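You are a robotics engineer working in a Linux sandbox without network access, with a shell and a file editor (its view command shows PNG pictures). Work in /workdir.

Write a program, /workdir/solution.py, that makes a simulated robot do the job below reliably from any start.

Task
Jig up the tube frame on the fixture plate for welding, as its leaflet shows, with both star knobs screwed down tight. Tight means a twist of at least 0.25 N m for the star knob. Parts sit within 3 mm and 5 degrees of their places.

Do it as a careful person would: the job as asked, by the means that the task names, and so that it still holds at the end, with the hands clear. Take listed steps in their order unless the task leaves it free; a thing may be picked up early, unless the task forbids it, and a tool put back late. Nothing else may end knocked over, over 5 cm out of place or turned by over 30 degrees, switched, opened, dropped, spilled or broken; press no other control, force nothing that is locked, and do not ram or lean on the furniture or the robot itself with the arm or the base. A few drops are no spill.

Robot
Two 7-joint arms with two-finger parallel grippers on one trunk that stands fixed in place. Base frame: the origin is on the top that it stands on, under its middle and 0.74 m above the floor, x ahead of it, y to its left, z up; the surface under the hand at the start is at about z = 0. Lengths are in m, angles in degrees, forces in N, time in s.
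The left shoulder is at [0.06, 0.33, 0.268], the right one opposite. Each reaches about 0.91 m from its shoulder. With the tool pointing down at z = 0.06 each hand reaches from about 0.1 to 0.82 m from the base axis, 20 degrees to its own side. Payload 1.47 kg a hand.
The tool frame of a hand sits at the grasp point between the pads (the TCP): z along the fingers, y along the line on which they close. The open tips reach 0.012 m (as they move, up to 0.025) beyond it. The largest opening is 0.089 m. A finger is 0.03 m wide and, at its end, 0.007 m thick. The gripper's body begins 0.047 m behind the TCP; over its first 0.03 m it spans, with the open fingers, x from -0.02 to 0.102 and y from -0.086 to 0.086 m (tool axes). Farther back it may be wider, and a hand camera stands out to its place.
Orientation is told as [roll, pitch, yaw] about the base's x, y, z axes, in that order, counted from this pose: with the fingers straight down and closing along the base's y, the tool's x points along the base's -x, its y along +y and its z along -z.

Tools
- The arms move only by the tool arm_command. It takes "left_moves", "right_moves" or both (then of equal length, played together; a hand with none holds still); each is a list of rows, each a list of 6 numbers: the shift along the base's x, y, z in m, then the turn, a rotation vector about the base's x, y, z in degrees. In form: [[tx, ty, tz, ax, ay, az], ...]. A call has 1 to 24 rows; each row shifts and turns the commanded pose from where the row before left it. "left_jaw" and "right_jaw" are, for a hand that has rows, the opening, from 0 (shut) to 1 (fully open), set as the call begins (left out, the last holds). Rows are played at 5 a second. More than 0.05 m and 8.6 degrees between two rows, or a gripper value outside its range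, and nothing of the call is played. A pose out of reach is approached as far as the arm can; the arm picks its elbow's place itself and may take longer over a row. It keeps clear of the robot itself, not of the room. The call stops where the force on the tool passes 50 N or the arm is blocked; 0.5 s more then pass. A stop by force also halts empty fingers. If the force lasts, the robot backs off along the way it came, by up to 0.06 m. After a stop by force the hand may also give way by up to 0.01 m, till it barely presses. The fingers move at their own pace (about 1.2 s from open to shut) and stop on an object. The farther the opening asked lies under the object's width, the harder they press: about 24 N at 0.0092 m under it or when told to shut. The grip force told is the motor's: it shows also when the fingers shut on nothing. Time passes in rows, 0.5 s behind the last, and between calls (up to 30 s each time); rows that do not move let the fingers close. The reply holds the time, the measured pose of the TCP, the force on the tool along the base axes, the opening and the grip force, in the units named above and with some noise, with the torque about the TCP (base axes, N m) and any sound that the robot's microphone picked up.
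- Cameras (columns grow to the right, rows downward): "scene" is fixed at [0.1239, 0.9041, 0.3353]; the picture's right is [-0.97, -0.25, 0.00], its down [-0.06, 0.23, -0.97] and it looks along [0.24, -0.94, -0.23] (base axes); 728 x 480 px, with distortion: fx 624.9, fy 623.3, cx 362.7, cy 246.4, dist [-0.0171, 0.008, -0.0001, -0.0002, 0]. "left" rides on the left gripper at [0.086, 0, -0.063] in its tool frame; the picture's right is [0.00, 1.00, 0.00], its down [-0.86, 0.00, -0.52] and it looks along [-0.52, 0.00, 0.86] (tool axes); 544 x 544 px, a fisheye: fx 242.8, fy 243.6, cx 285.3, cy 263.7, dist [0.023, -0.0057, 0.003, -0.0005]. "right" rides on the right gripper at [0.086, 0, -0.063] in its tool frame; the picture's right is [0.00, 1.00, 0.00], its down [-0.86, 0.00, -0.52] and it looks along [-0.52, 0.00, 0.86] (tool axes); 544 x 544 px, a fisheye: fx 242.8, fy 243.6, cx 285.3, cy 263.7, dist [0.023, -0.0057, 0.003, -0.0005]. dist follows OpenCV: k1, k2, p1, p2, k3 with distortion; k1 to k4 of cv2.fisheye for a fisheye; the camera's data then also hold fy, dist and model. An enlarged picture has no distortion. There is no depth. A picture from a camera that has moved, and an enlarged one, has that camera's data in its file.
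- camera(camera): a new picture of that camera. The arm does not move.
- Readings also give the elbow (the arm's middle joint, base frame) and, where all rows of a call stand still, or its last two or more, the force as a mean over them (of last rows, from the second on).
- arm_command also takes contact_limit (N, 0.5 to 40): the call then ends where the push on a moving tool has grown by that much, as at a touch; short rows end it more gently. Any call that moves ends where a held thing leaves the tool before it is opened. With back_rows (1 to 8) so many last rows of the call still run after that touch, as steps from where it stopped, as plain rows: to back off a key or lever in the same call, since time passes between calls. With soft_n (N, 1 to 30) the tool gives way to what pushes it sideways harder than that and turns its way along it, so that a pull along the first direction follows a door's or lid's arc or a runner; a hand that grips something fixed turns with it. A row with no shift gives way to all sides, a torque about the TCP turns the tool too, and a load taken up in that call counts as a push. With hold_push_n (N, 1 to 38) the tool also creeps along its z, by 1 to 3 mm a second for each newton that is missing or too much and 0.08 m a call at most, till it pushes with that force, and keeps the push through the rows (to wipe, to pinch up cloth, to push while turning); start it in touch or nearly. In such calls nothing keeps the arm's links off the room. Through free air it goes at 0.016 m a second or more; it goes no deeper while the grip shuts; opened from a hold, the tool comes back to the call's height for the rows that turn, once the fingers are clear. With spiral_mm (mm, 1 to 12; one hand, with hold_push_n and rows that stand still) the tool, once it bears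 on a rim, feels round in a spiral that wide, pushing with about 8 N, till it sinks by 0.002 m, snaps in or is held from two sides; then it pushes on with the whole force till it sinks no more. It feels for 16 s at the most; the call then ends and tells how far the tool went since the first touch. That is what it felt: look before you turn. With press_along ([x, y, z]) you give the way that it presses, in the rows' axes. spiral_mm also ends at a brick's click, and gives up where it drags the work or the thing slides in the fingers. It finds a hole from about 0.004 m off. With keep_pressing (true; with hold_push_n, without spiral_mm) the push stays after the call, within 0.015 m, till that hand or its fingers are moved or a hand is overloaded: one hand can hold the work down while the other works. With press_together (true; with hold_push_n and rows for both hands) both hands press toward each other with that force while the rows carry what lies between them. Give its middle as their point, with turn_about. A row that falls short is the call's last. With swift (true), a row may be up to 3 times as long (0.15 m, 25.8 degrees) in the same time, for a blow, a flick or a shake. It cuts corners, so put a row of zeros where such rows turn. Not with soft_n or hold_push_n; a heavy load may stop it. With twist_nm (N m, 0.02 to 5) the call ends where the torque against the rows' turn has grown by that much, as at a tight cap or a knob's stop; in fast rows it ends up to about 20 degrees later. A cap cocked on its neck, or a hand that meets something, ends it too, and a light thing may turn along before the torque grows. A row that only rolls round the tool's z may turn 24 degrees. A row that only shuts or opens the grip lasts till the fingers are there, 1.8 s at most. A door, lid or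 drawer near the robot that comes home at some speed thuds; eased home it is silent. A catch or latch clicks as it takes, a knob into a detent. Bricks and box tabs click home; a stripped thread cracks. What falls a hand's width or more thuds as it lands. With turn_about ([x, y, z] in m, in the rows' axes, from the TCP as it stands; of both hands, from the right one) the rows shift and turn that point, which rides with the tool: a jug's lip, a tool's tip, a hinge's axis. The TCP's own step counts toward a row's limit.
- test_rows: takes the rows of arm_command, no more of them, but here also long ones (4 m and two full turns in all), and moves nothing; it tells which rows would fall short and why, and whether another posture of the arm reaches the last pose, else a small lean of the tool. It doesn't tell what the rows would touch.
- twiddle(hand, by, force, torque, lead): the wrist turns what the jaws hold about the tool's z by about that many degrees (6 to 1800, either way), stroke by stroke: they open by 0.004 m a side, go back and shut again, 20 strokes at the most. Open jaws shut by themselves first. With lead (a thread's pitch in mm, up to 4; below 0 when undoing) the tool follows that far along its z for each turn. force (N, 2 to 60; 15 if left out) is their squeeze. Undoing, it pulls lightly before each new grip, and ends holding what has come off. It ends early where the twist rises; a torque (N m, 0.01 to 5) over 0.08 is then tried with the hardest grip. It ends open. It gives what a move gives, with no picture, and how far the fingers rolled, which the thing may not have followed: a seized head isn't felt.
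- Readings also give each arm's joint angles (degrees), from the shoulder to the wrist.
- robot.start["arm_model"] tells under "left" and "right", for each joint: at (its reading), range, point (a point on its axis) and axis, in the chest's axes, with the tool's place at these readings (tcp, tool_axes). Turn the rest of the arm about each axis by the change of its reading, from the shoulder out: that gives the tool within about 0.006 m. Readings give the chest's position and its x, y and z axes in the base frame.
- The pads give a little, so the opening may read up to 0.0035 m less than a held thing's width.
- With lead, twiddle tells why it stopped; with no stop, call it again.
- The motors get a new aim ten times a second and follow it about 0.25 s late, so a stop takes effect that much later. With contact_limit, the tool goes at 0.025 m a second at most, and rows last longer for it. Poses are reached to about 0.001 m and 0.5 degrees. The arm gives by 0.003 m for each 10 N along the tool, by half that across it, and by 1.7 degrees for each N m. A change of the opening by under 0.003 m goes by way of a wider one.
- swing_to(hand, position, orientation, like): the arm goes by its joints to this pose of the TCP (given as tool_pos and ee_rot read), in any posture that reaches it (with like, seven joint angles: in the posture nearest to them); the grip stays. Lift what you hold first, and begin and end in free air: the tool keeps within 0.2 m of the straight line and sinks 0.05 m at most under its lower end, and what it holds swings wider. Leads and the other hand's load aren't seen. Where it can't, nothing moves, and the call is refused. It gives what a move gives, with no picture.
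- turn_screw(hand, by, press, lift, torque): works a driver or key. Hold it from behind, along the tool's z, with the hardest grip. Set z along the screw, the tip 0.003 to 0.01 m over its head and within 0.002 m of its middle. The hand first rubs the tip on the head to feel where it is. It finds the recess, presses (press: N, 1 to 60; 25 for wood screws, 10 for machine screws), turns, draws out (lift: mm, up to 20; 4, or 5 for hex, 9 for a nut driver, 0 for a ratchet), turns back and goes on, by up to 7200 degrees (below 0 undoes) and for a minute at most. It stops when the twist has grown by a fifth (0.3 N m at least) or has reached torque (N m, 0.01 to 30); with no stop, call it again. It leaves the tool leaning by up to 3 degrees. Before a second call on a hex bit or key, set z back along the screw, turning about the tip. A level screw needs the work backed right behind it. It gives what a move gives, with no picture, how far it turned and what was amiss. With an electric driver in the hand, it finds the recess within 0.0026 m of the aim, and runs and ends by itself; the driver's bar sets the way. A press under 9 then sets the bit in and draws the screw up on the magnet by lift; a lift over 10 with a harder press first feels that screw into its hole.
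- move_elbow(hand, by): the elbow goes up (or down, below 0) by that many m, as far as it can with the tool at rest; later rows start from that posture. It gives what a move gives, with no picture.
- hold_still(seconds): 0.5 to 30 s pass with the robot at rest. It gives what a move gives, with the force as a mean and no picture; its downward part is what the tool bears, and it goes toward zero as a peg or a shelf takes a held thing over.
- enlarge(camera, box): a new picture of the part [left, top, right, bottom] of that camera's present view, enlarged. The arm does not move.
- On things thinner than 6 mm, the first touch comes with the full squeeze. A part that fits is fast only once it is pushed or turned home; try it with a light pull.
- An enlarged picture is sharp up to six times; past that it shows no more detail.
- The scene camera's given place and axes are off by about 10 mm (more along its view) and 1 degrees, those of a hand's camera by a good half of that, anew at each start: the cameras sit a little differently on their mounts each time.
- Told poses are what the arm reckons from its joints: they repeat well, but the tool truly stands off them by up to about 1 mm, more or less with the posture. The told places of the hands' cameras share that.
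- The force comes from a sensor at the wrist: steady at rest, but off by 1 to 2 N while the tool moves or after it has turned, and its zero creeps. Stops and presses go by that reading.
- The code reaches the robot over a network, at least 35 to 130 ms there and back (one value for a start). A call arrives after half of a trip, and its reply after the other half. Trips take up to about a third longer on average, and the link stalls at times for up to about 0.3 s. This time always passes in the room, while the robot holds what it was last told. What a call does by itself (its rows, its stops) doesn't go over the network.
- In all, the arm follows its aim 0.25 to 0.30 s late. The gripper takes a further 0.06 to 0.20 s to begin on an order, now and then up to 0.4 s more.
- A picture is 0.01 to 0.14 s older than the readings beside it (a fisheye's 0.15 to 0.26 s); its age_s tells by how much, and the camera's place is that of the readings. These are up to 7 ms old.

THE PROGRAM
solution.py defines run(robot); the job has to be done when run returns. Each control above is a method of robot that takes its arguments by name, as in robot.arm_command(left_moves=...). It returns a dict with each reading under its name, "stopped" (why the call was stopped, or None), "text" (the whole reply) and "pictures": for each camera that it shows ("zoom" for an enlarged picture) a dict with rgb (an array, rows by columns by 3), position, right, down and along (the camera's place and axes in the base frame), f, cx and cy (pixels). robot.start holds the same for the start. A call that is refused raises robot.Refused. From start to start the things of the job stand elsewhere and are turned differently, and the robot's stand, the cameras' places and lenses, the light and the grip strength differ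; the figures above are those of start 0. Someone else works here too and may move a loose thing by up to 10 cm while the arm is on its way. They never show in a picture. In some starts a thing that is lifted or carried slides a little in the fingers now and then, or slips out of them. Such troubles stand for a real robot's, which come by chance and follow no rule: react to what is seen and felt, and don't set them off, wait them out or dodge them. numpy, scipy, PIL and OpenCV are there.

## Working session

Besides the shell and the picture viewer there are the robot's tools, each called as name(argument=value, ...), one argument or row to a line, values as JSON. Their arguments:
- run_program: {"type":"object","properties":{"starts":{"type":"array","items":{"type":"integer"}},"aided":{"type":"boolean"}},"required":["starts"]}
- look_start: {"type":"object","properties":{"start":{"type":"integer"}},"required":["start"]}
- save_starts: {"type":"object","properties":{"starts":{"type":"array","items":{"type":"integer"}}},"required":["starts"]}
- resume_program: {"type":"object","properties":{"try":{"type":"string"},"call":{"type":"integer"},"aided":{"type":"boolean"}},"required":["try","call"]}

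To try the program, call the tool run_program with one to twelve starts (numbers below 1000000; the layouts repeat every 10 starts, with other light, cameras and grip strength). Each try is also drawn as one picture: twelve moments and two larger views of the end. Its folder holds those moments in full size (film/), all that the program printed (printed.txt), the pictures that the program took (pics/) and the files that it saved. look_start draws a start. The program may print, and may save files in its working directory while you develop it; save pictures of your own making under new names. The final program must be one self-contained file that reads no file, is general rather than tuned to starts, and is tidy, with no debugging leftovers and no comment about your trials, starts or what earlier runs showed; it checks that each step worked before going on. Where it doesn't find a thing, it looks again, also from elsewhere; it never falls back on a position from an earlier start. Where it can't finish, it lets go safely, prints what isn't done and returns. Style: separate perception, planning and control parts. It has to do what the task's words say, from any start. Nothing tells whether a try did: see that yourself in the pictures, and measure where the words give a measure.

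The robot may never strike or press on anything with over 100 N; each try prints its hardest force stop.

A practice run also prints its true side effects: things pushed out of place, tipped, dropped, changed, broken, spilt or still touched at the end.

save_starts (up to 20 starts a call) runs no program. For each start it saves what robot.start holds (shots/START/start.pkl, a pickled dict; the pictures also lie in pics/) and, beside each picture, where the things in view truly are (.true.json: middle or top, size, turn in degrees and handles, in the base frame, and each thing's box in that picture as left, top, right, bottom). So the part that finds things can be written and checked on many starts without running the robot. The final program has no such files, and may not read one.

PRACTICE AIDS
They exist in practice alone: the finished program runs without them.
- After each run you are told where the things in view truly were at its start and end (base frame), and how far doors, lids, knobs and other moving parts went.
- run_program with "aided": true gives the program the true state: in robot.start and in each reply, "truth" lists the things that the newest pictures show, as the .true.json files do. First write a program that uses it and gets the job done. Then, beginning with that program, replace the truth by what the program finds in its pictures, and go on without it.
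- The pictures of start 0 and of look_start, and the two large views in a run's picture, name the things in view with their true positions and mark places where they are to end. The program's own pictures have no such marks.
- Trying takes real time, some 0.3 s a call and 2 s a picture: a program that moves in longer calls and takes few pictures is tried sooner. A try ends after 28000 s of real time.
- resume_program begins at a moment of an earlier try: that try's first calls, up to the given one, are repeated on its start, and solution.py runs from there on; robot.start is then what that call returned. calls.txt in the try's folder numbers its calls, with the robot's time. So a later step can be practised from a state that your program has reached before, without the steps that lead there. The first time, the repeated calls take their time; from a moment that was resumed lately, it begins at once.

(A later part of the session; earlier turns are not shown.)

```bash
cd /workdir; cat src/d_control.py
```

```text
# ======================================================================================
# Control
# ======================================================================================

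STILL = [0.0] * 6
MOST_ROWS = 24
GRAIN = np.array([0.0008, 0.0008, 0.0008, 0.3, 0.3, 0.3])  # of the motors' aim; misses under it are hardly chased
UNCHASED = np.array([0.65, 0.65, 0.65, 1, 1, 1])


class Mishap(Exception):
    """A step did not go as planned."""


class Stuck(Mishap):
    """An arm did not get where it was sent."""


class Arm:
    """One arm with its hand and camera. Its stances are told in the frame that both arms share."""

    def __init__(self, robot, side):
        self.robot, self.side = robot, side
        self.reply = robot.start
        self.frame = np.eye(4)      # the shared frame, as this arm reckons it
        self.yaw = self.reading("ee_rot")[2]
        self.mount = inverse(self.tool) @ camera_pose(robot.start["pictures"][side])
        self.mount_error = np.eye(4)
        self.lens = robot.start["pictures"][side]
        self.load = None            # the grasp on the part that it carries
        self.slack = np.zeros(6)    # how far it stands off the stance that it is reckoned to be aimed at
        self.home = {"position": self.reading("tool_pos").tolist(), "orientation": self.reading("ee_rot").tolist(),
                     "like": self.reading("joint angles").tolist()}

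    def reading(self, name):
        return np.asarray(self.reply[f"{self.side}_{name}"], float)

    @property
    def tool(self):
        return inverse(self.frame) @ tool_pose(np.r_[self.reading("tool_pos"), self.reading("ee_rot")])

    @property
    def stance(self):
        return stance_of(self.tool, self.yaw)

    @property
    def opening(self):
        return float(self.reading("opening"))

    @property
    def holding(self):
        return self.load is not None and self.opening > self.load.width - 0.0028

    def waypoints(self, stances, step, turn):
        """The way from the present stance through the given ones, cut into short steps."""
        way = [self.stance - self.slack]
        for stance in stances:
            change = stance - way[-1]
            count = int(max(np.linalg.norm(change[:3]) / step, np.linalg.norm(change[3:]) / turn)) + 1
            way += list(np.linspace(way[-1], stance, count + 1)[1:])
        return way

    def rows(self, way):
        poses = [self.frame @ tool_pose(stance) for stance in way]
        return [np.r_[b[:3, 3] - a[:3, 3], Rotation.from_matrix(b[:3, :3] @ a[:3, :3].T).as_rotvec(degrees=True)].tolist()
                for a, b in zip(poses, poses[1:])]

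    def command(self, rows, opening=None, **options):
        """Play rows; returns why they were stopped, if they were."""
        if opening is not None:
            options[f"{self.side}_jaw"] = float(np.clip(opening / FULL_OPENING, 0, 1))
        self.reply = self.robot.arm_command(**{f"{self.side}_moves": rows}, **options)
        stopped = self.reply["stopped"]
        if self.load and (not self.holding or "left the tool" in (stopped or "")):
            raise Mishap(f"the {self.load.kind.name} slipped out of the fingers")
        return stopped

    def can_reach(self, *stances):
        rows = self.rows(self.waypoints(stances, 1.0, 90))
        try:
            return "would fall short" not in self.robot.test_rows(**{f"{self.side}_moves": rows})["text"]
        except self.robot.Refused:
            return False

    def follow(self, stances, step, rest=0, opening=None, **options):
        """Go through the stances and stand for `rest` rows; returns why that was stopped, if it was."""
        way = self.waypoints(stances, step, 8.0)
        way += [way[-1]] * rest
        self.slack = np.zeros(6)
        for first in range(0, len(way) - 1, MOST_ROWS):
            leg = way[first:first + MOST_ROWS + 1]
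            self.yaw = (min(stance[5] for stance in leg) + max(stance[5] for stance in leg)) / 2
            stopped = self.command(self.rows(leg), None if first else opening, **options)
            self.yaw = self.stance[5]
            if stopped:
                return stopped
        miss = self.stance - way[-1]
        self.slack = UNCHASED * miss * (np.abs(miss) < GRAIN)
        return None

    def check_arrival(self, stance):
        miss = np.abs(self.stance - stance) / GRAIN
        if miss.max() > (4 if "out of reach" in self.reply["text"] else 16):
            log("SHORT", S(self.stance), S(stance), self.reading("contact_force"), self.reading("joint angles"))
            raise Stuck(f"the {self.side} arm fell short")

    def move(self, *stances, step=0.04, rest=0, opening=None):
        """Go through free air."""
        if self.follow(stances, step, rest, opening):
            log("BLOCKED", S(self.stance), S(stances[-1]), self.reading("contact_force"), self.reading("joint angles"))
            raise Stuck(f"the {self.side} arm was blocked")
        self.check_arrival(stances[-1])

    def feel(self, *stances, force=5.0):
        """Go slowly, making up at each stance for the arm's sag; returns whether a touch ended it."""
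        for stance in stances:
            if self.follow([stance], 0.005, contact_limit=force):
                return True
            self.check_arrival(stance)
        return False

    def travel(self, stance, opening=None, rest=0):
        """Take the empty hand up to travelling height, across, and to the stance."""
        self.move(*route(self.stance, stance), opening=opening, rest=rest)

    @property
    def wound_up(self):
        """Whether the shoulder's joints have wandered toward their ends."""
        return np.abs(self.reading("joint angles")[[0, 2]]).max() > 135

    def unwind(self):
        """Go up, and swing back into the posture that the arm began in."""
        self.follow([raised(self.stance, 0.28 - self.stance[2])], 0.04)
        with contextlib.suppress(self.robot.Refused):
            self.reply = self.robot.swing_to(hand=self.side, **self.home)
            self.yaw = self.home["orientation"][2]

    def grip(self, opening):
        self.command([STILL], opening)

    def let_go(self, width):
        """Open just enough, and draw the fingers off the part."""
        self.load = None
        self.grip(width + 2 * RELEASE_GAP)
        self.move(backed(self.stance, 0.055), step=0.015, rest=3)

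    def twiddle(self, by, twist):
        """Turn what the jaws hold along its thread; returns how far that may have taken it, and whether it came tight."""
        roll = self.reading("joint angles")[6]
        self.reply = self.robot.twiddle(hand=self.side, by=by, lead=1000 * THREAD_PITCH * np.sign(by), torque=twist)
        self.yaw += OUTWARD[self.side] * (self.reading("joint angles")[6] - roll)
        return THREAD_PITCH * abs(self.reply["fingers rolled"]) / 360, "torque asked" in (self.reply["stopped"] or "")

    def view(self, picture):
        return View(picture, inverse(self.frame) @ camera_pose(picture) @ self.mount_error, self.tool, self.opening)

    def look(self):
        return self.view(self.robot.camera(camera=self.side)["pictures"][self.side])

    def look_at(self, point, radius):
        """A picture of what lies within the radius of a point, enlarged where that is small."""
        local = apply(inverse(self.tool @ self.mount @ self.mount_error), point)
        half = max(45.0, self.lens["f"] * radius / np.linalg.norm(local))
        if half > 130:
            return self.look()
        column, row = np.clip(to_pixels(self.lens, local), half, len(self.lens["rgb"]) - half)
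        box = [round(float(edge)) for edge in (column - half, row - half, column + half, row + half)]
        return self.view(self.robot.enlarge(camera=self.side, box=box)["pictures"]["zoom"])


class Team:
    """Both arms: one works while the other keeps out of its way."""

    def __init__(self, robot):
        self.arms = {side: Arm(robot, side) for side in OUTWARD}
        self.busy = self.arms["left"]
        self.parked = None

    def use(self, side, plate):
        arm, other = self.arms[side], self.arms["left" if side == "right" else "right"]
        if self.busy.wound_up:
            log("UNWIND", self.busy.reading("joint angles"))
            self.busy.unwind()
        if other is not self.parked:
            self.busy = other
            other.travel(rest_stance(plate, other.side))
            self.parked = other
        self.busy = arm
        return arm
```

```bash
cd /workdir; cat src/e_job.py | head -270
```

```text
# ======================================================================================
# The job: looking
# ======================================================================================


class Scout:
    """Moves the cameras about, and keeps the bench up to date."""

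    def __init__(self, team):
        self.team, self.bench = team, None

    def arm(self, side):
        return self.team.use(side, self.bench.plate)

    def set_up(self):
        """Find the plate, calibrate both cameras on it, and find the parts and what is in the way."""
        self.bench = Bench(self.find_the_plate())
        views = self.calibrate("left") + self.survey("left") + self.calibrate("right") + self.survey("right")
        self.bench.map_fixed_things(find_leaflet_feet(views, self.bench.plate))
        self.bench.last_seen = {kind: self.bench.plate[:3, 3] for kind in KINDS if self.bench.lacks(kind)}
        log("set up", P(self.bench.plate), [kind.name for kind in self.bench.last_seen])

    def find_the_plate(self):
        def views():
            for arm in self.team.arms.values():
                yield arm.view(arm.lens)
            for x, y, arm in itertools.product((0.35, 0.45), (0.15, 0.3), self.team.arms.values()):
                arm.travel(np.array([x, OUTWARD[arm.side] * y, 0.3, 0, 0, 0]), rest=3)
                yield arm.look()

        for plate in map(find_plate, views()):
            if plate is not None:
                return make_pose(*plate[:2, 3], PLATE_HEIGHT, yaw=yaw_of(plate))
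        raise Mishap("the fixture plate was not found")

    def calibrate(self, side):
        """Measure how a camera sits on its hand; the left arm's reckoning of the plate leads."""
        arm, views, plates = self.arm(side), [], []
        stances = calibration_stances(self.bench.plate, side)
        for stance in stances + [raised(stance, 0.03) for stance in stances]:
            if len(views) < len(stances):
                arm.travel(stance, rest=3)
                view = arm.look()
                plate = find_plate(view)
                if plate is not None:
                    views.append(view)
                    plates.append(plate)
        if len(views) < 3:
            raise Mishap(f"the {side} camera does not make out the plate")
        arm.mount_error, plate = calibrate(views, plates)
        log("calibrated", side, P(arm.mount_error), P(plate), len(views))
        if side == "left":
            self.bench = Bench(make_pose(*plate[:2, 3], PLATE_HEIGHT, yaw=yaw_of(plate)))
        arm.frame = plate @ inverse(self.bench.plate)
        for view in views:
            view.camera = inverse(arm.frame) @ view.camera @ arm.mount_error
        return views

    def survey(self, side):
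        """Look over one side of the table and note the parts that stand there."""
        arm, views = self.arm(side), []
        stances = survey_stances(self.bench.plate, side)
        for stance in stances:
            arm.travel(stance, opening=FULL_OPENING, rest=3)
            views.append(arm.look())
        centre = np.mean(stances, axis=0)[:2] - [0.03, 0]
        found = [(Part(kind, fit.pose), fit) for kind in KINDS
                 for fit in find_parts(views, kind, centre, 0.3, RACK_FLOORS.get(kind, 0.0))]
        for part in distinct(found):
            if self.bench.side_of(part.middle) == side and self.bench.is_new(part):
                self.bench.note(part)
        log("survey", side, [(p.kind.name[-3:], *np.round(1e3 * p.pose[:3, 3]).astype(int).tolist()) for p in self.bench.loose])
        return views

    def look_from(self, arm, eyes, point=None, radius=None):
        """Pictures from the eyes that the arm can get to, enlarged if a point and a radius are given."""
        views, obstacles = [], self.bench.obstacles()
        for eye in eyes:
            stances = viewing_stances(eye, obstacles, arm.side, arm.stance[5])
            stance = next((stance for stance in stances if arm.can_reach(*route(arm.stance, stance))), None)
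            try:
                if stance is not None:
                    arm.travel(stance, opening=FULL_OPENING, rest=3)
                    views.append(arm.look() if point is None else arm.look_at(point, radius))
            except Stuck:
                arm.unwind()
        return views

    def measure(self, views, expected, freedom=AT_REST):
        """The fit of a part that should lie about as expected."""
        if not views:
            return Fit(expected.pose)
        screens = self.bench.screens(expected.cloud[:, 2].max() + 0.003)
        return refit([view.behind(screens) for view in views], expected.kind.edges_at(expected.pose), expected.pose, freedom, 6)

    def strays(self, views, kind, centre, reach, hints):
        fits = find_strays(views, kind, centre, reach, self.bench, hints) if len(views) > 1 else []
        log("  strays", kind.name, len(views), [M(kind, fit) for fit in fits[:3]])
        return fits

    def search(self, kind, last_seen):
        """Look for a lacking part, where it was last and then all over the table; returns whether one was made out."""
        doubtful, places = [], self.bench.open_places(kind)
        for spot in search_spots(self.bench.plate, last_seen):
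            arm = self.arm(self.bench.side_of(spot))
            views = self.look_from(arm, eyes_around(spot, 0.08, 0.24))
            log("SEARCH", kind.name, np.round(spot, 3), keep(self.bench, kind, spot, views, None))
            for rough in self.strays(views, kind, spot, 0.16, [place.pose for place in places])[:3]:
                middle = apply(rough.pose, kind.middle)
                if rough.merit + rough.relief < 0.95 or any(Part(kind, fit.pose).holds(middle) for fit in doubtful):
                    continue
                close = self.look_from(arm, close_eyes(middle), middle, kind.span + 0.025)
                log("  close", keep(self.bench, kind, middle, close, rough.pose))
                upright = [self.measure(close, place) for place in places if place.holds(middle, 0.008)]
                fits = [fit for fit in self.strays(close, kind, middle, 0.02, [rough.pose])[:1] if fit.relief > 0.18]
                for fit in [fit for fit in upright if fit.sound and fit.support > 0.9] + fits:
                    if fit.merit > 0.92:
                        self.bench.note(Part(kind, fit.pose))
                        return True
                    doubtful.append(fit)
        likely = [fit for fit in doubtful if fit.merit > 0.8]
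        if likely:
            self.bench.note(Part(kind, max(likely, key=lambda fit: fit.merit + fit.relief).pose))
        return bool(likely)

    def find_lacking(self):
        """Search for the parts that were lost sight of."""
        for kind, spot in self.bench.last_seen.items():
            while self.bench.lacks(kind) and self.search(kind, spot):
                pass
        self.bench.last_seen.clear()

    def inspect(self, arm, expected):
        """Note where a part is that should lie as expected, after looking from other sides too if in doubt."""
        kind, middle, found = expected.kind, expected.middle, []
        radius = kind.span + 0.012
        others = (self.look_from(arm, [eye], middle, radius) for eye in close_eyes(middle)[:3])
        for views in itertools.chain([[arm.look_at(middle, radius)]], others):
            fit = self.measure(views, expected)
            log("  inspect", P(inverse(expected.pose) @ fit.pose), F(fit)[3])
            found += [fit.pose] * bool(fit.sound)
            if len(found) > 1 or found and sits_at(expected, found[0], 0.0015):
                break
        if found:
            self.bench.note(Part(kind, min(found, key=lambda pose: misplacement(expected, pose))))

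    def has_left(self, views, part, spot):
        """Whether the views show that a part is no longer at a spot."""
        fit = self.measure(views, part, SEATED)
        log("  review", part.kind.name, P(inverse(spot.pose) @ fit.pose), F(fit)[3])
        return not sits_at(spot, fit.pose, 0.0025) if fit.sound else fit.sides > 0.7 and fit.support < 0.55

    def look_round(self, spot):
        """Check that the loose parts near a spot are still where they were."""
        views = self.look_from(self.arm(self.bench.side_of(spot)), eyes_around(spot, 0.08, 0.24))
        for part in near(self.bench.loose, spot[None], 0.1):
            if self.has_left(views, part, part):
                self.bench.lose(part)

    def review(self):
        """Check from all round that the seated parts are still in their places, and look closer at those in doubt."""
        bench, arm = self.bench, self.arm(self.team.busy.side)
        views = self.look_from(arm, eyes_around(bench.plate[:3, 3], 0.11, 0.24))
        for place, part in list(bench.seated.items()):
            if part.kind is not KNOB and self.has_left(views, part, place):
                bench.lose(part)
                self.inspect(arm, place)


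# ======================================================================================
# The job: handling
# ======================================================================================

TIGHTENING_TWIST = 0.4
PROOF_TWIST = 0.3
MOST_TRIES = 16  # for one place
MOST_SWEEPS = 3
MOST_SECONDS = 7200


class Job:
    def __init__(self, robot):
        self.robot = robot
        self.team = Team(robot)
        self.scout = Scout(self.team)
        self.shunned = []       # poses of the tool in which a grasp failed
        self.drags = []         # from where and by how much parts were dragged
        self.sweeps = 0         # of the whole table, for parts that were not found where they were last
        self.disturbed = False  # whether seated parts may have been shifted since the last review

    @property
    def bench(self):
        return self.scout.bench

    def work(self):
        """Fill the places in the leaflet's order, whatever has become of the parts meanwhile."""
        self.scout.set_up()
        self.fill_all()

    def fill_all(self):
        tries = dict.fromkeys(self.bench.places, 0)
        while place := self.bench.next_place():
            tries[place] += 1
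            if tries[place] > MOST_TRIES or self.sweeps > MOST_SWEEPS or self.team.busy.reply["t"] > MOST_SECONDS:
                raise Mishap(f"no way was found to fit a {place.kind.name}")
            self.bench.tolerance = tolerance_for(place.kind, tries[place])
            log("STEP", self.bench.places.index(place), place.kind.name, tries[place], dump(self))
            try:
                self.advance(place)
            except (Mishap, self.robot.Refused) as mishap:
                print(f"Trying again: {mishap}.")
                log("MISHAP", mishap)
                self.recover(mishap)

    def advance(self, place):
        """Take the next step toward filling a place."""
        bench = self.bench
        for spot in [spot for kind, spot in bench.last_seen.items() if self.disturbed and bench.lacks(kind)]:
            self.scout.look_round(spot)
        self.scout.find_lacking()
        begun = {part.kind for part in bench.seated.values()}
        if (self.disturbed or place.kind is BAR and BAR not in begun) and LONG_TUBE in begun and KNOB not in begun:
            self.scout.review()
            self.scout.find_lacking()
        self.disturbed = False
        if place is not bench.next_place():
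            return
        part = bench.part_for(place)
        if part is None:
            self.sweeps += 1
            self.scout.search(place.kind, bench.plate[:3, 3])
        elif not (any(map(self.make_room, bench.litter(part)))
                  or self.push_home(part, place) or self.bring(part, place) or self.make_room(part)):
            bench.lose(part)
            self.shunned.clear()
            raise Stuck(f"the hands cannot get at the {part.kind.name}")

    def choose(self, part, plan, way):
        """The first of the planned options whose way an arm can go, the nearer arm first: (arm, option)."""
        for side in self.bench.sides_for(part.middle):
            refused = set()
            for option in itertools.islice(plan(side, self.team.arms[side].stance[5]), 80):
                arm, (first, *others) = self.scout.arm(side), way(option)
                if first.tobytes() not in refused:
                    if arm.can_reach(*route(arm.stance, first), *others):
                        log("  chose", side, S(first), S(others[-1]), len(refused))
                        return arm, option
                    if not arm.can_reach(*route(arm.stance, first)):
                        refused.add(first.tobytes())
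            log("  no option", side, len(refused))
        return None, None

    def way_of(self, transfer):
        return [transfer.take, *carrying_route(transfer.grasp, transfer.take, transfer.put, self.bench)]

    # ---- to the place

    def bring(self, part, place):
        """Move a part straight to its place, or a gusset to just short of it; returns whether there was a way."""
        kind, bench = part.kind, self.bench
        if bench.uppermost(part) is not part:
            return False
        target, obstacles = bench.target_for(place), bench.obstacles(part)
        arm, transfer = self.choose(
            part, lambda side, yaw: plan_transfers(part, target, obstacles, side, yaw, self.shunned), self.way_of)
        if arm is None:
            return False
        self.grip(arm, part, transfer)
```

```bash
cd /workdir; cat src/e_job.py | tail -n +271
```

```text
        if kind is KNOB and on_stud(part, place):
            arm.load = None
            self.screw_down(arm, place, part.pose[2, 3] - place.pose[2, 3])
            return True
        self.lift(arm)
        above = raised(transfer.put, kind.entry + 0.013)
        arm.move(*carrying_route(transfer.grasp, arm.stance, above, bench), step=0.03, rest=3)
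        for nudge in (0, 0.001, -0.001):
            goal = self.aim(arm, transfer) + np.r_[nudge * place.pose[:3, 0], 0, 0, 0] * (kind in TUBES)
            if self.lower(arm, target, goal):
                break
            self.disturbed = True
            arm.move(raised(arm.stance, goal[2] + kind.entry + 0.013 - arm.stance[2]), step=0.01, rest=3)
        else:
            raise Mishap(f"the {kind.name} did not go into its place")
        bench.last_seen[kind] = target.middle
        if kind is KNOB:
            arm.load = None
            self.screw_down(arm, place, THREAD_LEFT)
        else:
            arm.let_go(kind.width)
            self.scout.inspect(arm, target)
        return True

    def grip(self, arm, part, transfer):
        """Come over a part, see that it is still there, and close the fingers on it."""
        kind, grasp, take = part.kind, transfer.grasp, transfer.take
        depth, level = grasp.depth(take), tilt_of(part.pose) < 3
        opening = opening_for(grasp.width, tool_pose(take), self.bench.obstacles(part))
        arm.travel(backed(take, depth + 0.035), opening=opening, rest=3)
        self.bench.lose(part)
        expected = tool_pose(take) @ inverse(grasp.tool)
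        view = arm.look_at(part.middle, kind.span + 0.012)
        fit = self.scout.measure([view], Part(kind, expected), AT_REST if level else NEARLY_KNOWN)
        log("  before grasp", P(inverse(expected) @ fit.pose), F(fit)[3], round(opening, 4), round(depth, 4))
        self.shunned.append(tool_pose(take))
        if fit.sound or fit.support > 0.7 and not level:
            take = stance_of(fit.pose @ grasp.tool, take[5])
        elif level and sum(np.linalg.norm(tool[:2, 3] - part.middle[:2]) < kind.span + 0.01 for tool in self.shunned) == 1:
            raise Mishap(f"the {kind.name} is not where it was")
        arm.feel(*(backed(take, depth + height) for height in (0.01, 0.006, 0.002)), take)
        log("  down", S(arm.stance - take), bool(arm.reply["stopped"]), arm.reading("contact_force"), "j4", arm.reading("joint angles")[3])
        if arm.stance[2] - take[2] > 0.002:
            raise Mishap(f"the fingers met something on their way to the {kind.name}")
        arm.grip(0)
        log("  shut", arm.opening, grasp.width)
        if abs(arm.opening - grasp.width) > 0.0025:
            arm.grip(opening)
            raise Mishap(f"the fingers missed the {kind.name}")
        arm.load = grasp

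    def lift(self, arm):
        grasp = arm.load
        if arm.feel(raised(arm.stance, grasp.kind.shank + 0.005), force=20):
            arm.let_go(grasp.width)
            raise Mishap(f"the {grasp.kind.name} is caught")
        self.shunned.clear()

    def aim(self, arm, transfer):
        """See the held part and the plate together; returns the stance that brings one to its place on the other."""
        kind, bench = arm.load.kind, self.bench
        expected = arm.tool @ inverse(transfer.grasp.tool)
        ends = (-1, 1) if kind in TUBES else (0,)
        spots = apply(expected, [kind.middle + [end * (kind.radius - 0.015), 0, 0] for end in ends])
        wide = arm.look()
        close = [arm.look_at(spot, min(kind.radius, 0.02) + 0.018) for spot in spots if kind not in TUBES or wide.shows(spot[None])]
        held = fit_in_hand([wide] * kind.is_long + close, kind, expected, arm.tool)
        log("  in hand", P(inverse(expected) @ held.pose), F(held)[3], len(close))
        if held.support < (0.8 if kind in TUBES else 0.65):
            raise Mishap(f"the {kind.name} cannot be made out in the fingers")
        arm.load = Grasp(kind, inverse(held.pose) @ arm.tool, kind.width)
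        screens = bench.screens() + [Part(kind, held.pose).screen]
        plate = fit_edges([view.behind(screens) for view in [wide, *close]], PLATE_EDGES, bench.plate, RECKONING, 0.0015)
        target = plate.pose @ inverse(bench.plate) @ tool_pose(transfer.put) @ inverse(transfer.grasp.tool)
        log("  local plate", np.round(1e3 * (target - tool_pose(transfer.put) @ inverse(transfer.grasp.tool))[:3, 3], 2), F(plate)[3])
        return stance_of(target @ arm.load.tool, transfer.put[5])

    def lower(self, arm, place, goal):
        """Bring the held part down; returns whether it went into its place, or a knob onto its thread."""
        arm.feel(*descent(goal, place))
        log("  lowered", S(arm.stance - goal), bool(arm.reply["stopped"]), arm.reading("contact_force"))
        if place.kind is KNOB:
            return self.start_thread(arm, place)
        if arm.stance[2] - goal[2] > 0.0015 and place.kind in (PIN, BAR, WASHER):
            arm.command([STILL] * 6, hold_push_n=10, spiral_mm=2)
            log("  pushed home", S(arm.stance - goal), arm.reading("contact_force"), arm.reply["stopped"])
        return arm.stance[2] - goal[2] < 0.002

    def push_home(self, gusset, place):
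        """Push a gusset that lies before its corner into it; returns whether there was a way."""
        if gusset.kind is not GUSSET or not before_corner(gusset, place):
            return False
        obstacles = self.bench.obstacles(gusset)
        arm, push = self.choose(gusset, lambda side, yaw: plan_gusset_push(gusset, place, obstacles, side, yaw), list)
        if arm is None:
            return False
        first, last = push
        arm.travel(raised(first, 0.055), opening=0)
        arm.grip(0)
        self.bench.lose(gusset)
        arm.move(raised(first, 0.018))
        arm.feel(raised(first, 0.014), raised(first, 0.01), first)
        if arm.stance[2] - first[2] > 0.004:
            raise Mishap("the fingers met something behind the gusset")
        if arm.feel(last, force=4) and np.linalg.norm((arm.stance - last)[:2]) > 0.004:
            arm.feel(last, force=6)
        log("  pushed", S(arm.stance - last), bool(arm.reply["stopped"]), arm.reading("contact_force"))
        back = arm.stance + 0.004 * (first - last) / np.linalg.norm((first - last)[:3])
        arm.move(back, raised(back, 0.06), step=0.015, rest=3)
        self.scout.inspect(arm, place)
        return True

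    # ---- the knobs

    def start_thread(self, arm, place):
        """Press the knob on the stud and turn it as far as the wrist goes; a light pull tells whether it has taken."""
        first, axis = arm.stance, make_pose(*place.pose[:3, 3])
        turns = np.arange(0, YAW_RANGE[arm.side][0] + 20 - first[5], -15)
        way = [stance_of(axis @ make_pose(yaw=turn) @ inverse(axis) @ arm.tool, first[5] + turn) for turn in turns]
        arm.follow(way, 0.01, hold_push_n=5, twist_nm=PROOF_TWIST)
        log("  started", S(arm.stance - first), arm.reply["stopped"], arm.reading("contact_force"), arm.reading("moment"))
        here = arm.stance
        taken = arm.follow([raised(here, 0.007)], 0.005, contact_limit=12) or arm.stance[2] - here[2] < 0.0018
        log("  pull", S(arm.stance - first), taken, arm.reading("contact_force"))
        if taken:
            arm.move(np.r_[axis[:2, 3], here[2] + 0.001, 0, 0, here[5]])
        else:
            arm.move(raised(here, 0.012), raised(first, 0.012))
        return taken

    def screw_down(self, arm, place, height):
        """Screw the knob down from a height over its seat and prove it tight; one that is tight too soon is undone again."""
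        for _ in range(5):
            travel, stopped = arm.twiddle(1800, TIGHTENING_TWIST)
            height -= travel
            if stopped:
                break
        log("  twiddled", round(height, 4), arm.reply["stopped"], arm.reading("moment"))
        arm.grip(0)
        here = arm.stance
        tight = arm.follow([here - [0, 0, 0, 0, 0, turn] for turn in range(1, 16)], 0.01, twist_nm=PROOF_TWIST)
        log("  twist", arm.opening, S(arm.stance - here), tight, arm.reading("moment"))
        down = height < 0.0025
        if tight and not down:
            arm.twiddle(-1800, 2 * TIGHTENING_TWIST)
        arm.let_go(KNOB.width)
        if not (tight and down):
            raise Mishap("the star knob did not come tight on its seat")
        self.bench.seated[place] = Part(KNOB, place.pose)

    # ---- out of trouble

    def make_room(self, part):
        """Set aside a part or what covers it or hems it in, or else drag it clear; returns whether there was a way."""
        bench, self.disturbed = self.bench, True
        part = bench.uppermost(part)

        def is_in_the_way(other):
            obstacles = bench.obstacles(part, other, bench.uppermost(other))
            return any(next(plan_set_asides(part, bench.plate, obstacles, side, 0, self.shunned), None)
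                       for side in bench.sides_for(part.middle))

        blockers = map(bench.uppermost, filter(is_in_the_way, bench.blockers(part)))
        return self.set_aside(part) or any(map(self.set_aside, blockers)) or self.drag(part)

    def set_aside(self, part):
        """Set a part on a free spot, more nearly upright; returns whether there was a way."""
        plate, obstacles = self.bench.plate, self.bench.obstacles(part)
        arm, transfer = self.choose(
            part, lambda side, yaw: plan_set_asides(part, plate, obstacles, side, yaw, self.shunned), self.way_of)
        if arm is not None:
            self.grip(arm, part, transfer)
            self.lift(arm)
            self.set_down(arm, transfer.put)
        return arm is not None

    def set_down(self, arm, put):
        grasp = arm.load
        arm.move(*carrying_route(grasp, arm.stance, raised(put, 0.014), self.bench), step=0.03)
        self.bench.last_seen[grasp.kind] = apply(tool_pose(put), grasp.load.mean(0))
        arm.feel(raised(put, 0.004), raised(put, -0.006), force=3)
        log("  set down", S(arm.stance - put), bool(arm.reply["stopped"]), arm.reading("contact_force"))
        arm.let_go(grasp.width)

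    def drag(self, part):
        """Draw a part along under shut fingers; returns whether there was a way."""
        plate, obstacles = self.bench.plate, self.bench.obstacles(part)
        arm, drag = self.choose(part, lambda side, yaw: plan_drags(part, plate, obstacles, side, yaw, self.drags), list)
        if arm is None:
            return False
        first, last = drag
        self.drags.append((part.middle[:2], (last - first)[:2]))
        arm.travel(raised(first, 0.03), opening=0)
        arm.grip(0)
        self.bench.lose(part)
        if arm.feel(raised(first, 0.012), raised(first, -0.004), force=3) and arm.stance[2] - first[2] < 0.008:
            log("  drag from", S(arm.stance - first))
            pressing = raised(arm.stance, -0.003)
            arm.follow([pressing, pressing + last - first], 0.003, contact_limit=16)
        log("  dragged", S(arm.stance - first), S(last - first), arm.reply["stopped"], arm.reading("contact_force"))
        self.bench.last_seen[part.kind] = arm.stance[:3]
        arm.move(raised(arm.stance, 0.03), step=0.015)
        return True

    def recover(self, mishap):
        """Put down what the hand still holds, and get the hand clear."""
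        arm, self.disturbed = self.team.busy, True
        with contextlib.suppress(Mishap, self.robot.Refused):
            if arm.holding:
                self.put_away(arm)
        if arm.load:
            self.bench.last_seen[arm.load.kind] = arm.stance[:3]
            held, width, arm.load = arm.holding, arm.load.width, None
            if held:
                arm.follow([raised(arm.stance, -arm.stance[2])], 0.005, contact_limit=5)
                arm.grip(width + 2 * RELEASE_GAP)
        arm.follow([backed(arm.stance, 0.04)], 0.015)
        if isinstance(mishap, Stuck):
            arm.unwind()

    def put_away(self, arm):
        """Set the held part on a free spot, as it now hangs in the fingers."""
        grasp, here = arm.load, arm.stance
        lie = arm.tool @ inverse(grasp.tool)
        lie = np.eye(4) if tilt_of(lie) < 20 else lie
        for put in free_puts(grasp, lie, here, self.bench.plate, self.bench.obstacles(), arm.side):
            if arm.can_reach(*carrying_route(grasp, here, put, self.bench)):
                return self.set_down(arm, put)

    def finish(self):
        """Take a last look, draw both hands clear, and tell what is not done."""
        bench = self.bench
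        if bench is None:
            return
        try:
            self.scout.review()
            self.team.busy.travel(rest_stance(bench.plate, self.team.busy.side))
        except (Mishap, self.robot.Refused) as mishap:
            self.recover(mishap)
        undone = [place.kind.name for place in bench.places if place not in bench.seated]
        print("Not in place: " + ", ".join(undone) if undone else "The frame is jigged up.")


def run(robot):
    job = Job(robot)
    try:
        job.work()
    except (Mishap, robot.Refused) as mishap:
        print(f"Giving up: {mishap}.")
    job.finish()
```

```bash
cd /workdir; cat dev/mc.py; cat dev/mcshow.py; OMP_NUM_THREADS=1 python3 dev/mc.py plan dev/mc_1.pkl 154
```

```text
"""mc.py make seed n | mc.py plan file [indices]: settle dropped parts on a height map; see whether the planner has a way"""
import sys
exec(open('/workdir/dev/seek.py').read().split("if __name__")[0])
def S(s): return np.round(np.r_[s[:3]*1e3,s[3:]]).astype(int).tolist()
O=np.array([-0.05,-0.6]); C=0.001
def hmap(b):
    H=np.zeros((1300,750),np.float32)
    def put(pts,z):
        m=np.zeros(H.shape,np.uint8); cv2.fillConvexPoly(m,cv2.convexHull(np.rint((pts[:,:2]-O)/C).astype(np.int32)),1); H[m>0]=np.maximum(H[m>0],z)
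    put(apply(b.plate,np.c_[PLATE_OUTLINE,np.zeros(4)]),0.034)
    for s in STUDS:
        put(apply(b.plate,np.c_[circle(0.005)+s,np.zeros(32)]),0.079); put(apply(b.plate,np.c_[circle(0.008)+s,np.zeros(32)]),0.039)
    for p in ROBOT_POSTS: put(circle(POST_RADIUS)+p,0.2)
    f=b.fixed
    for z in (0.024,0.012,0.004):
        pts=f[(abs(f[:,2]-z)<1e-5)&(f[:,0]<0.45)&(f[:,0]>0.15)]
        for g in ([pts] if z!=0.012 else [pts[pts[:,0]<0.35],pts[pts[:,0]>=0.35]]):
            if len(g): put(g,z)
    for p in b.parts(): c=p.cloud; put(c,c[:,2].max())
    return H
def settle(H,kind,xy,R,rng,drift):
    pts=kind.cloud[rng.permutation(len(kind.cloud))[:500]]; pts=np.vstack([pts,kind.edges['point'][::2]]); com=kind.cloud.mean(0); pts=pts-com
    def z(xy,R):
        p=pts@R.T; ij=np.clip(np.rint((p[:,:2]+xy-O)/C).astype(int),0,[749,1299]); return (H[ij[:,1],ij[:,0]]-p[:,2]).max()
    x0=xy; best=z(xy,R)
    for k in range(2500):
        s=1.0 if k<1200 else 0.3 if k<2000 else 0.08
        w=rng.normal(size=3)*0.06*s*[1,1,0.2]; R2=cv2.Rodrigues(w)[0]@R; x2=xy+rng.normal(size=2)*0.0007*s
        if np.linalg.norm(x2-x0)>drift: continue
        v=z(x2,R2)
        if v<best-1e-7: best,xy,R=v,x2,R2
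    pose=np.eye(4); pose[:3,:3]=R; pose[:3,3]=np.r_[xy,best]-R@com; return pose
def states():
    out=[]
    for r in glob.glob('/workdir/runs/02[145]_*')+glob.glob('/workdir/runs/019_*'):
        for l in open(r+'/log.txt'):
            w=l.split()
            if len(w)>6 and w[2]=='STEP' and w[-1]=='1': out.append((int(w[3]),f'{r}/state_{int(w[0]):04d}.pkl'))
    return out
def make(seed,n):
    rng=np.random.default_rng(seed); all_=states(); out=[]
    while len(out)<n:
        step=rng.integers(18); c=[f for s,f in all_ if s==step]; f=c[rng.integers(len(c))]
        b=bench_from(pickle.load(open(f,'rb'))['bench']); place=b.next_place(); part=b.part_for(place)
        if part is None or b.leaflet_feet[:,0].max()>0.9: continue
        kind=part.kind; b.forget(part); t=rng.uniform(0,1)
        xy=part.middle[:2]*(1-t)+t*place.middle[:2]+rng.normal(size=2)*(0.03 if kind.shank else 0.015)
        if b.is_taken(np.r_[xy,0.3][None])[0]: continue
        yaw=yaw_of(part.pose)+rng.uniform(0,1)*wrap(yaw_of(place.pose)-yaw_of(part.pose))+rng.normal()*20
        if kind.is_long: R=make_pose(roll=rng.choice([0,0,90,-90])*(kind is not BAR or rng.random()<0.3)+rng.normal()*10,yaw=yaw)
        elif kind is PIN or rng.random()<0.3: R=np.eye(4); R[:3,:3]=Rotation.random(random_state=int(rng.integers(1e9))).as_matrix()
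        else: R=make_pose(roll=rng.normal()*15,pitch=rng.normal()*15,yaw=rng.uniform(0,360))
        pose=settle(hmap(b),kind,xy,R[:3,:3],rng,rng.choice([0.015,0.04]))
        if Part(kind,pose).middle[2]>0.1: continue
        out.append((f,kind.name,part.pose,pose))
    pickle.dump(out,open(f'/workdir/dev/mc_{seed}.pkl','wb'))
def case(c):
    f,name,was,pose=c; b=bench_from(pickle.load(open(f,'rb'))['bench'])
    b.loose=[p for p in b.loose if not np.allclose(p.pose,was)]; part=Part(BY[name],pose).right_way_up(); b.loose.append(part); return b,part
def verdict(b,part):
    place=b.next_place(); out=[]; drags=[]; rng=np.random.default_rng(0); kind=part.kind
    def move(pose,drift):
        nonlocal part
        b.forget(part); com=apply(pose,kind.cloud.mean(0))
        if drift: pose=settle(hmap(b),kind,com[:2],pose[:3,:3],rng,drift)
        part=Part(kind,pose).right_way_up(); b.loose.append(part)
    for _ in range(7):
        sides=b.sides_for(part.middle); ob=b.obstacles(part)
        first=lambda plan: next((x for s in sides for x in itertools.islice(plan(s),1)),None)
        if b.uppermost(part) is not part: out.append('under'); b.forget(b.uppermost(part)); continue
        if first(lambda s: plan_transfers(part,b.target_for(place),ob,s,0,[])): return ','.join(out+['direct'])
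        t=first(lambda s: plan_set_asides(part,b.plate,ob,s,0,[]))
        if t:
            pose=tool_pose(t.put)@inverse(t.grasp.tool); toppled=0.2<abs(pose[2,2])<0.95
            out.append('aside'+('P' if t.put[2]>0.05 and kind.is_long else '')); move(pose,0.02*toppled); continue
        other=next((o for o in b.blockers(part) if first(lambda s: plan_set_asides(part,b.plate,b.obstacles(part,o,b.uppermost(o)),s,0,[]))),None)
        if other:
            other=b.uppermost(other); o2=b.obstacles(other)
            if next((1 for s in b.sides_for(other.middle) for x in itertools.islice(plan_set_asides(other,b.plate,o2,s,0,[]),1)),None):
                out.append('blocker' if other in b.loose else 'unseat'); b.forget(other); continue
        d=first(lambda s: plan_drags(part,b.plate,ob,s,0,drags))
        if not d: return ','.join(out+['NONE'])
        sh=(d[1]-d[0])[:2]; good=abs(np.linalg.norm(sh)-0.03)>1e-6; drags.append((part.middle[:2],sh)); out.append(('drag' if good else 'stir')+('L' if d[0][3] else '')); move(make_pose(*sh)@part.pose,0.01)
    return ','.join(out+['LOOP'])
if __name__=='__main__':
  if sys.argv[1]=='make': make(int(sys.argv[2]),int(sys.argv[3]))
  else:
    cases=pickle.load(open(sys.argv[2],'rb'))
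    for i in map(int,sys.argv[3:]) if sys.argv[3:] else range(len(cases)):
        b,part=case(cases[i]); t=time.time(); v=verdict(b,part)
        print(i,part.kind.name.replace(' ','_'),np.round(1e3*(part.middle-[0,b.plate[1,3]-0.015,0])).astype(int).tolist(),round(tilt_of(part.pose)),v,round(time.time()-t),flush=True)
import sys
exec(open('/workdir/dev/mc.py').read().split("if __name__")[0].replace('''.split("if __name__")[0])''','''.split("if __name__")[0])''',1)) if False else None
s=open('/workdir/dev/mc.py').read(); exec(s[:s.rindex("if __name__")])
ims=[]
for a in sys.argv[1:]:
    k,i=a.split(':'); b,part=case(pickle.load(open(f'/workdir/dev/mc_{k}.pkl','rb'))[int(i)])
    H=hmap(b); im=cv2.cvtColor(np.uint8(np.clip(40+H*2600,0,255)),cv2.COLOR_GRAY2BGR); c=((part.middle[:2]-O)/C).astype(int); R=130 if part.kind.is_long else 65; sc=360/(2*R)
    im=cv2.resize(np.pad(im,((R,R),(R,R),(0,0)))[c[1]:c[1]+2*R,c[0]:c[0]+2*R],(360,360),interpolation=cv2.INTER_NEAREST)
    pts=apply(part.pose,part.kind.edges['point'])
    for p in pts[np.argsort(pts[:,2])]:
        u=(p[2]-pts[:,2].min())/np.ptp(pts[:,2]); cv2.circle(im,tuple(np.rint(((p[:2]-O)/C-c+R)*sc).astype(int).tolist()),1,(int(255*(1-u)),0,int(255*u)),-1)
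    im=im[::-1].copy(); cv2.putText(im,f'{a} {part.kind.name} t{tilt_of(part.pose):.0f} z{pts[:,2].min()*1e3:.0f}-{pts[:,2].max()*1e3:.0f}',(4,14),0,0.45,(0,255,0)); ims.append(im)
grid(ims,4,'/tmp/m.png')
154 star_knob [355, 183, 18] 90 aside,aside,aside,aside,aside,aside,aside,LOOP 13
```

```bash
cd /workdir; cat src/b_perception.py | head -300
```

```text
# ======================================================================================
# Perception
# ======================================================================================

LENS_HALF_ANGLE = 63.0


def camera_pose(picture):
    axes = np.array([picture["right"], picture["down"], picture["along"]], float).T
    pose = np.eye(4)
    pose[:3, :3] = Rotation.from_matrix(axes).as_matrix()
    pose[:3, 3] = picture["position"]
    return pose


def to_pixels(lens, points):
    """Project points given in the camera's frame."""
    x, y, z = points[..., 0], points[..., 1], points[..., 2]
    if lens.get("model") == "fisheye":
        off_axis = np.hypot(x, y) + 1e-12
        angle = np.arctan2(off_axis, z)
        scale = angle * np.polyval([*lens["dist"][::-1], 1.0], angle ** 2) / off_axis
    else:
        scale = 1 / np.maximum(z, 1e-6)
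    return np.stack([lens["cx"] - 0.5 + lens["f"] * scale * x,
                     lens["cy"] - 0.5 + lens.get("fy", lens["f"]) * scale * y], -1)


class View:
    """A picture from a hand's camera, with the camera's place and the boxes that screen its view."""

    def __init__(self, picture, camera, tool, opening):
        self.lens = {key: value for key, value in picture.items() if key != "rgb"}
        self.image = np.asarray(picture["rgb"], np.float32)
        self.camera = camera
        self.screens = [(tool, box) for box in hand_boxes(opening)]
        smooth = cv2.GaussianBlur(self.image, (0, 0), 0.8)
        slopes = np.linalg.norm(np.gradient(smooth, axis=0), axis=2)[self.image.max(2) > 25]
        self.faint_edge = max(2.0, 2.5 * float(np.percentile(slopes, 40)))

    def behind(self, screens):
        """The same view, known to be screened by more boxes."""
        view = copy.copy(self)
        view.screens = self.screens + screens
        return view

    def project(self, points):
        return to_pixels(self.lens, apply(inverse(self.camera), points))

    def colours(self, pixels):
        pixels = pixels.astype(np.float32)
        return cv2.remap(self.image, pixels[..., 0], pixels[..., 1], cv2.INTER_CUBIC,
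                         borderMode=cv2.BORDER_REPLICATE)

    def shows(self, points):
        """Which points lie in the picture and not behind a screen."""
        local = apply(inverse(self.camera), points)
        pixels = to_pixels(self.lens, local)
        rows, columns = self.image.shape[:2]
        inside = np.all((pixels > 3) & (pixels < [columns - 4, rows - 4]), axis=-1)
        inside &= local[..., 2] > np.linalg.norm(local, axis=-1) * np.cos(np.radians(LENS_HALF_ANGLE))
        for pose, (low, high) in self.screens:
            eye = (self.camera[:3, 3] - pose[:3, 3]) @ pose[:3, :3]
            per_ray = 1 / ((points - self.camera[:3, 3]) @ pose[:3, :3] + 1e-12)
            a, b = (low - 0.001 - eye) * per_ray, (high + 0.001 - eye) * per_ray
            enter, leave = np.minimum(a, b).max(-1), np.maximum(a, b).min(-1)
            inside &= ~((enter < leave) & (enter < 1) & (leave > 0))
        return inside

    def from_above(self, centre, reach, z, cell):
        """The level plane at z as a map (rows along y, columns along x): points, colours, validity."""
        steps = np.arange(-round(reach / cell), round(reach / cell) + 1) * cell
        x, y = np.meshgrid(centre[0] + steps, centre[1] + steps)
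        points = np.stack([x, y, np.full_like(x, z)], -1)
        coarse = self.shows(points[::3, ::3]).astype(np.uint8)
        valid = cv2.resize(cv2.erode(coarse, np.ones((3, 3))), x.shape, interpolation=cv2.INTER_NEAREST)
        return points, self.colours(self.project(points)), valid > 0

    def pixels_per_metre(self, point):
        return self.lens["f"] / np.linalg.norm(point - self.camera[:3, 3])


def facing_edges(view, edges, pose):
    """The edge samples that a model turns toward the camera."""
    to_eye = apply(inverse(pose), view.camera[:3, 3]) - edges["point"]
    facing = np.einsum("nfk,nk->fn", edges["faces"], to_eye) / np.linalg.norm(to_eye, axis=1)
    return edges[np.where(edges["smooth"], facing.prod(0) < 0, facing.max(0) > 0.2)]


def measure_edges(view, edges, pose, window):
    """Find the picture's edge near each visible edge sample, within `window` pixels.

    Returns the samples, the pixels found, the edges' normals and their strengths.
    """
    edges = facing_edges(view, edges, pose)
    edges = edges[view.shows(apply(pose, edges["point"]))]
    points = apply(pose, edges["point"])
    if not len(points):
        return edges, np.zeros((0, 2)), np.zeros((0, 2)), np.zeros(0)
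    pixels = view.project(points)
    along = view.project(points + 1e-4 * edges["tangent"] @ pose[:3, :3].T) - pixels
    along /= np.linalg.norm(along, axis=1, keepdims=True) + 1e-12
    across = along[:, ::-1] * [1, -1]
    offsets = np.arange(-np.ceil(window) - 2, np.ceil(window) + 2.1, 0.5)
    line = pixels[:, None] + offsets[:, None] * across[:, None]
    profile = sum(view.colours(line + shift * along[:, None]) for shift in (-1, 0, 1)) / 3
    profile = cv2.GaussianBlur(profile, (7, 1), 1.2, borderType=cv2.BORDER_REPLICATE)
    slope = np.linalg.norm(np.gradient(profile, 0.5, axis=1), axis=2)
    before, here, after = slope[:, :-2], slope[:, 1:-1], slope[:, 2:]
    offsets = offsets[1:-1]
    merit = np.sqrt(here) * np.exp(-(offsets / window) ** 2) * ((here >= before) & (here >= after))
    best = (np.arange(len(points)), merit.argmax(1))
    bend = np.minimum(before[best] - 2 * here[best] + after[best], -1e-6)
    offset = offsets[best[1]] + 0.5 * np.clip((before[best] - after[best]) / (2 * bend), -1, 1)
    return edges, pixels + offset[:, None] * across, across, here[best] * (merit[best] > 0)


@dataclass
class Fit:
    pose: np.ndarray
    support: float = 0.0  # mean share of each side that the pictures bear out
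    weakest: float = 0.0  # that share for the worst side
    sides: float = 0.0    # share of the sides that are in view
    views: int = 0        # pictures that bear most of it out
    whole: float = 0.0    # share that they bear out of all edges, the inessential ones too
    relief: float = 0.0   # for a stray: how well the views agree on edges of its own there

    @property
    def sound(self):
        return self.support > 0.8 and self.weakest > 0.45 and self.sides > 0.65

    @property
    def merit(self):
        return (self.support + 0.3 * self.weakest) * min(1.0, self.sides + 0.25)


def fit_edges(views, edges, pose, freedom, slack=0.003, tolerance=0.0003):
    """Move a model from `pose`, at most about `slack` off, onto the pictures' edges.

    `freedom` is the spread allowed in each of the model's own shifts (m) and turns (degrees).
    """
    spread = np.r_[freedom[:3], np.radians(freedom[3:])]
    step = np.zeros(6)

    def misses(step, found):
        moved = pose @ small_pose(step * spread)
        return np.concatenate([np.sum((view.project(apply(moved, samples["point"])) - pixels) * normals, 1)
                               for view, (samples, pixels, normals, _) in zip(views, found)])

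    for narrowing in (1.0, 0.7, 0.45, 0.25, 0.1, 0.0, 0.0):
        moved = pose @ small_pose(step * spread)
        scales = [view.pixels_per_metre(moved[:3, 3]) for view in views]
        floors = [max(1.0, tolerance * scale) for scale in scales]
        windows = [max(1.8 * floor, narrowing * slack * scale) for floor, scale in zip(floors, scales)]
        found = [measure_edges(view, edges, moved, window) for view, window in zip(views, windows)]
        counts = [len(each[0]) for each in found]
        sides = np.concatenate([each[0]["side"] for each in found])
        if np.sum(sides >= 0) < 8:
            return Fit(moved)
        clear = np.concatenate([each[3] / view.faint_edge for view, each in zip(views, found)])
        trust = np.clip(clear / 2, 0, 1) ** 2 * np.where(sides < 0, 0.3, 1.0)
        soft = np.repeat(windows, counts) / 3.5
        miss = misses(step, found)
        slopes = np.stack([(misses(step + 1e-3 * unit, found) - miss) / 1e-3 for unit in np.eye(6)], 1)
        change = np.zeros(6)
        for _ in range(4):
            weight = trust / (soft ** 2 + (miss + slopes @ change) ** 2)
            change = np.linalg.solve(slopes.T * weight @ slopes + np.eye(6), -slopes.T @ (weight * miss) - step)
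        step = step + change
    borne_out = (np.abs(miss + slopes @ change) < np.repeat(floors, counts)) & (clear > 1)
    needed = edges["side"][edges["side"] >= 0]
    all_sides = np.flatnonzero(np.bincount(needed) > 3)
    shares = [borne_out[sides == side].mean() for side in all_sides if np.sum(sides == side) > 2] or [0.0]
    owners = np.repeat(np.arange(len(views)), counts)
    agreeing = sum(np.sum(borne_out & (owners == k) & (sides >= 0)) > 0.5 * np.sum((edges["side"] >= 0) & ~edges["smooth"])
                   for k in range(len(views)))
    return Fit(pose @ small_pose(step * spread), np.mean(shares), min(shares), len(shares) / len(all_sides), agreeing,
               borne_out.mean())


def refit(views, edges, pose, freedom, tries=16):
    """Like fit_edges, but from other starts as well where the first leaves doubt."""
    best, chance = fit_edges(views, edges, pose, freedom), np.random.default_rng(0)
    for _ in range(tries):
        if best.support > 0.94:
            break
        step = chance.normal(size=6) * np.r_[freedom[:3], np.radians(freedom[3:])]
        fit = fit_edges(views, edges, pose @ small_pose(step), freedom)
        if fit.support * fit.sides > best.support * best.sides + 0.03:
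            best = fit
    return best


def is_colour(name, colours):
    if " or " in name:
        return np.any([is_colour(each, colours) for each in name.split(" or ")], axis=0)
    red, green, blue = np.moveaxis(colours, -1, 0) + 1
    if name == "steel":
        return (blue > 0.78 * red) & (blue > 70) & (green < 1.25 * red)
    if name == "red":
        return green < 0.55 * red
    if name == "yellow":
        return (np.minimum(red, green) - blue > 0.44 * np.maximum(red, green)) & (green > 60)
    if name == "brass":
        return (green - blue > 0.3 * red) | (np.minimum(red, green) > 200)
    if name == "paper":
        return (blue > 0.74 * np.maximum(red, green)) & (green > 90)
    return (blue > 0.75 * red) & (green < 1.2 * red) & (green < 100)


def edge_directions(colours):
    """Maps of the cosine and sine of twice the direction across edges; faint edges count nearly as strong ones."""
    along_y, along_x = np.gradient(cv2.GaussianBlur(colours, (0, 0), 0.7), axis=(0, 1))
    xx, yy, xy = np.sum(along_x ** 2, 2), np.sum(along_y ** 2, 2), np.sum(along_x * along_y, 2)
    return [part / (xx + yy + 16) for part in (xx - yy, 2 * xy)]


def match_outlines(view, outlines, colour, yaws, centre, reach, z, cell, most):
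    """Level poses at which the outlines run along edges and enclose the colour, best first."""
    points, colours, valid = view.from_above(centre, reach, z, cell)
    maps = [cv2.GaussianBlur(each * valid, (0, 0), 0.7) for each in edge_directions(colours)]
    maps.append(np.float32(is_colour(colour, colours) & valid))
    spots, normals, sides = (np.concatenate(part) for part in zip(*(walk_outline(o, 1.5 * cell) for o in outlines)))
    weights = np.bincount(sides)[sides] ** -0.6
    weights /= weights.sum()
    inner = (spots - 0.003 * normals)[::2]
    margin, size = int(np.linalg.norm(spots, axis=1).max() / cell) + 3, len(valid)
    maps = [np.pad(each, margin) for each in maps]

    def gather(image, places, factors):
        total = np.zeros((size, size), np.float32)
        for (i, j), factor in zip(np.rint(places / cell).astype(int) + margin, factors):
            cv2.scaleAdd(image[j:j + size, i:i + size], factor, total, dst=total)
        return total

    best, best_yaw = np.zeros((size, size), np.float32), np.zeros((size, size))
    for yaw in yaws:
        turn = make_pose(yaw=yaw)[:2, :2].T
        twice = 2 * (np.arctan2(normals[:, 1], normals[:, 0]) + np.radians(yaw))
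        score = gather(maps[0], spots @ turn, weights * np.cos(twice))
        score += gather(maps[1], spots @ turn, weights * np.sin(twice))
        score *= gather(maps[2], inner @ turn, np.full(len(inner), 1 / len(inner)))
        best_yaw[score > best] = yaw
        best = np.maximum(best, score)
    poses = []
    while len(poses) < most and best.max() > 0.25:
        j, i = np.unravel_index(best.argmax(), best.shape)
        poses.append(make_pose(*points[j, i], yaw=best_yaw[j, i]))
        covered = np.float32(0.7 * spots @ poses[-1][:2, :2].T / cell + [i, j])
        cv2.fillConvexPoly(best, np.rint(cv2.convexHull(covered)).astype(np.int32), 0)
    return poses


def yellow_discs(view, centre, reach, z, cell):
    """Round yellow patches on the level plane at z: (middle, radius)."""
    points, colours, valid = view.from_above(centre, reach, z, cell)
    patches = cv2.findContours(np.uint8(is_colour("yellow", colours) & valid), cv2.RETR_EXTERNAL, cv2.CHAIN_APPROX_NONE)
    for patch in patches[0]:
        (i, j), radius = cv2.minEnclosingCircle(patch)
        if cv2.contourArea(patch) > 0.6 * np.pi * radius ** 2:
            yield points[0, 0] + [i * cell, j * cell, 0], radius * cell


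def find_plate(view):
    """The plate's pose in one picture, by its rings and holes, or None."""
    discs = yellow_discs(view, view.camera[:2, 3], 0.5, PLATE_HEIGHT, 0.0015)
    seen = np.array([complex(*middle[:2]) for middle, radius in discs if abs(radius - RING_RADIUS) < 0.004])
    rings, matches = RINGS @ [1, 1j], []
    for (a, b), (p, q) in itertools.product(itertools.permutations(seen, 2), itertools.combinations(rings, 2)):
        turn = (b - a) / (q - p)
        if abs(abs(turn) - 1) < 0.12 and turn.real > 0:
            gaps = np.abs(a + turn * (rings[:, None] - p) - seen).min(1)
            matches.append((np.minimum(gaps, 0.015).sum(), a - turn * p, turn))
    for _, middle, turn in sorted(matches, key=lambda match: match[0])[:6]:
        pose = make_pose(middle.real, middle.imag, PLATE_HEIGHT, yaw=np.angle(turn, deg=True))
        pose = along_sight(view, pose, view.camera[2, 3] + (PLATE_HEIGHT - view.camera[2, 3]) / abs(turn))
        for slack in (0.006, 0.003):
            fit = fit_edges([view], PLATE_EDGES, pose, (0.02, 0.02, 0.02, 3, 3, 5), slack)
            pose = fit.pose
        if fit.support > 0.6 and fit.views:
            return pose
    return None


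def calibrate(views, plates):
    """From several views of the plate: the camera's true pose in its told one, and the plate's."""
    holes = [apply(plate, HOLES) for plate in plates]
    shown = [view.shows(points) for view, points in zip(views, holes)]
    pixels = [view.project(points[keep]) for view, points, keep in zip(views, holes, shown)]

    def misses(guess):
        error, plate = small_pose(guess[:6]), make_pose(*guess[6:9], yaw=np.degrees(guess[9]))
        return np.concatenate([
            (to_pixels(view.lens, apply(inverse(view.camera @ error) @ plate, HOLES[keep])) - seen).ravel()
            for view, keep, seen in zip(views, shown, pixels)])

    guess = np.r_[np.zeros(6), plates[0][:3, 3], np.radians(yaw_of(plates[0]))]
    result = least_squares(misses, guess, x_scale=0.001)
```

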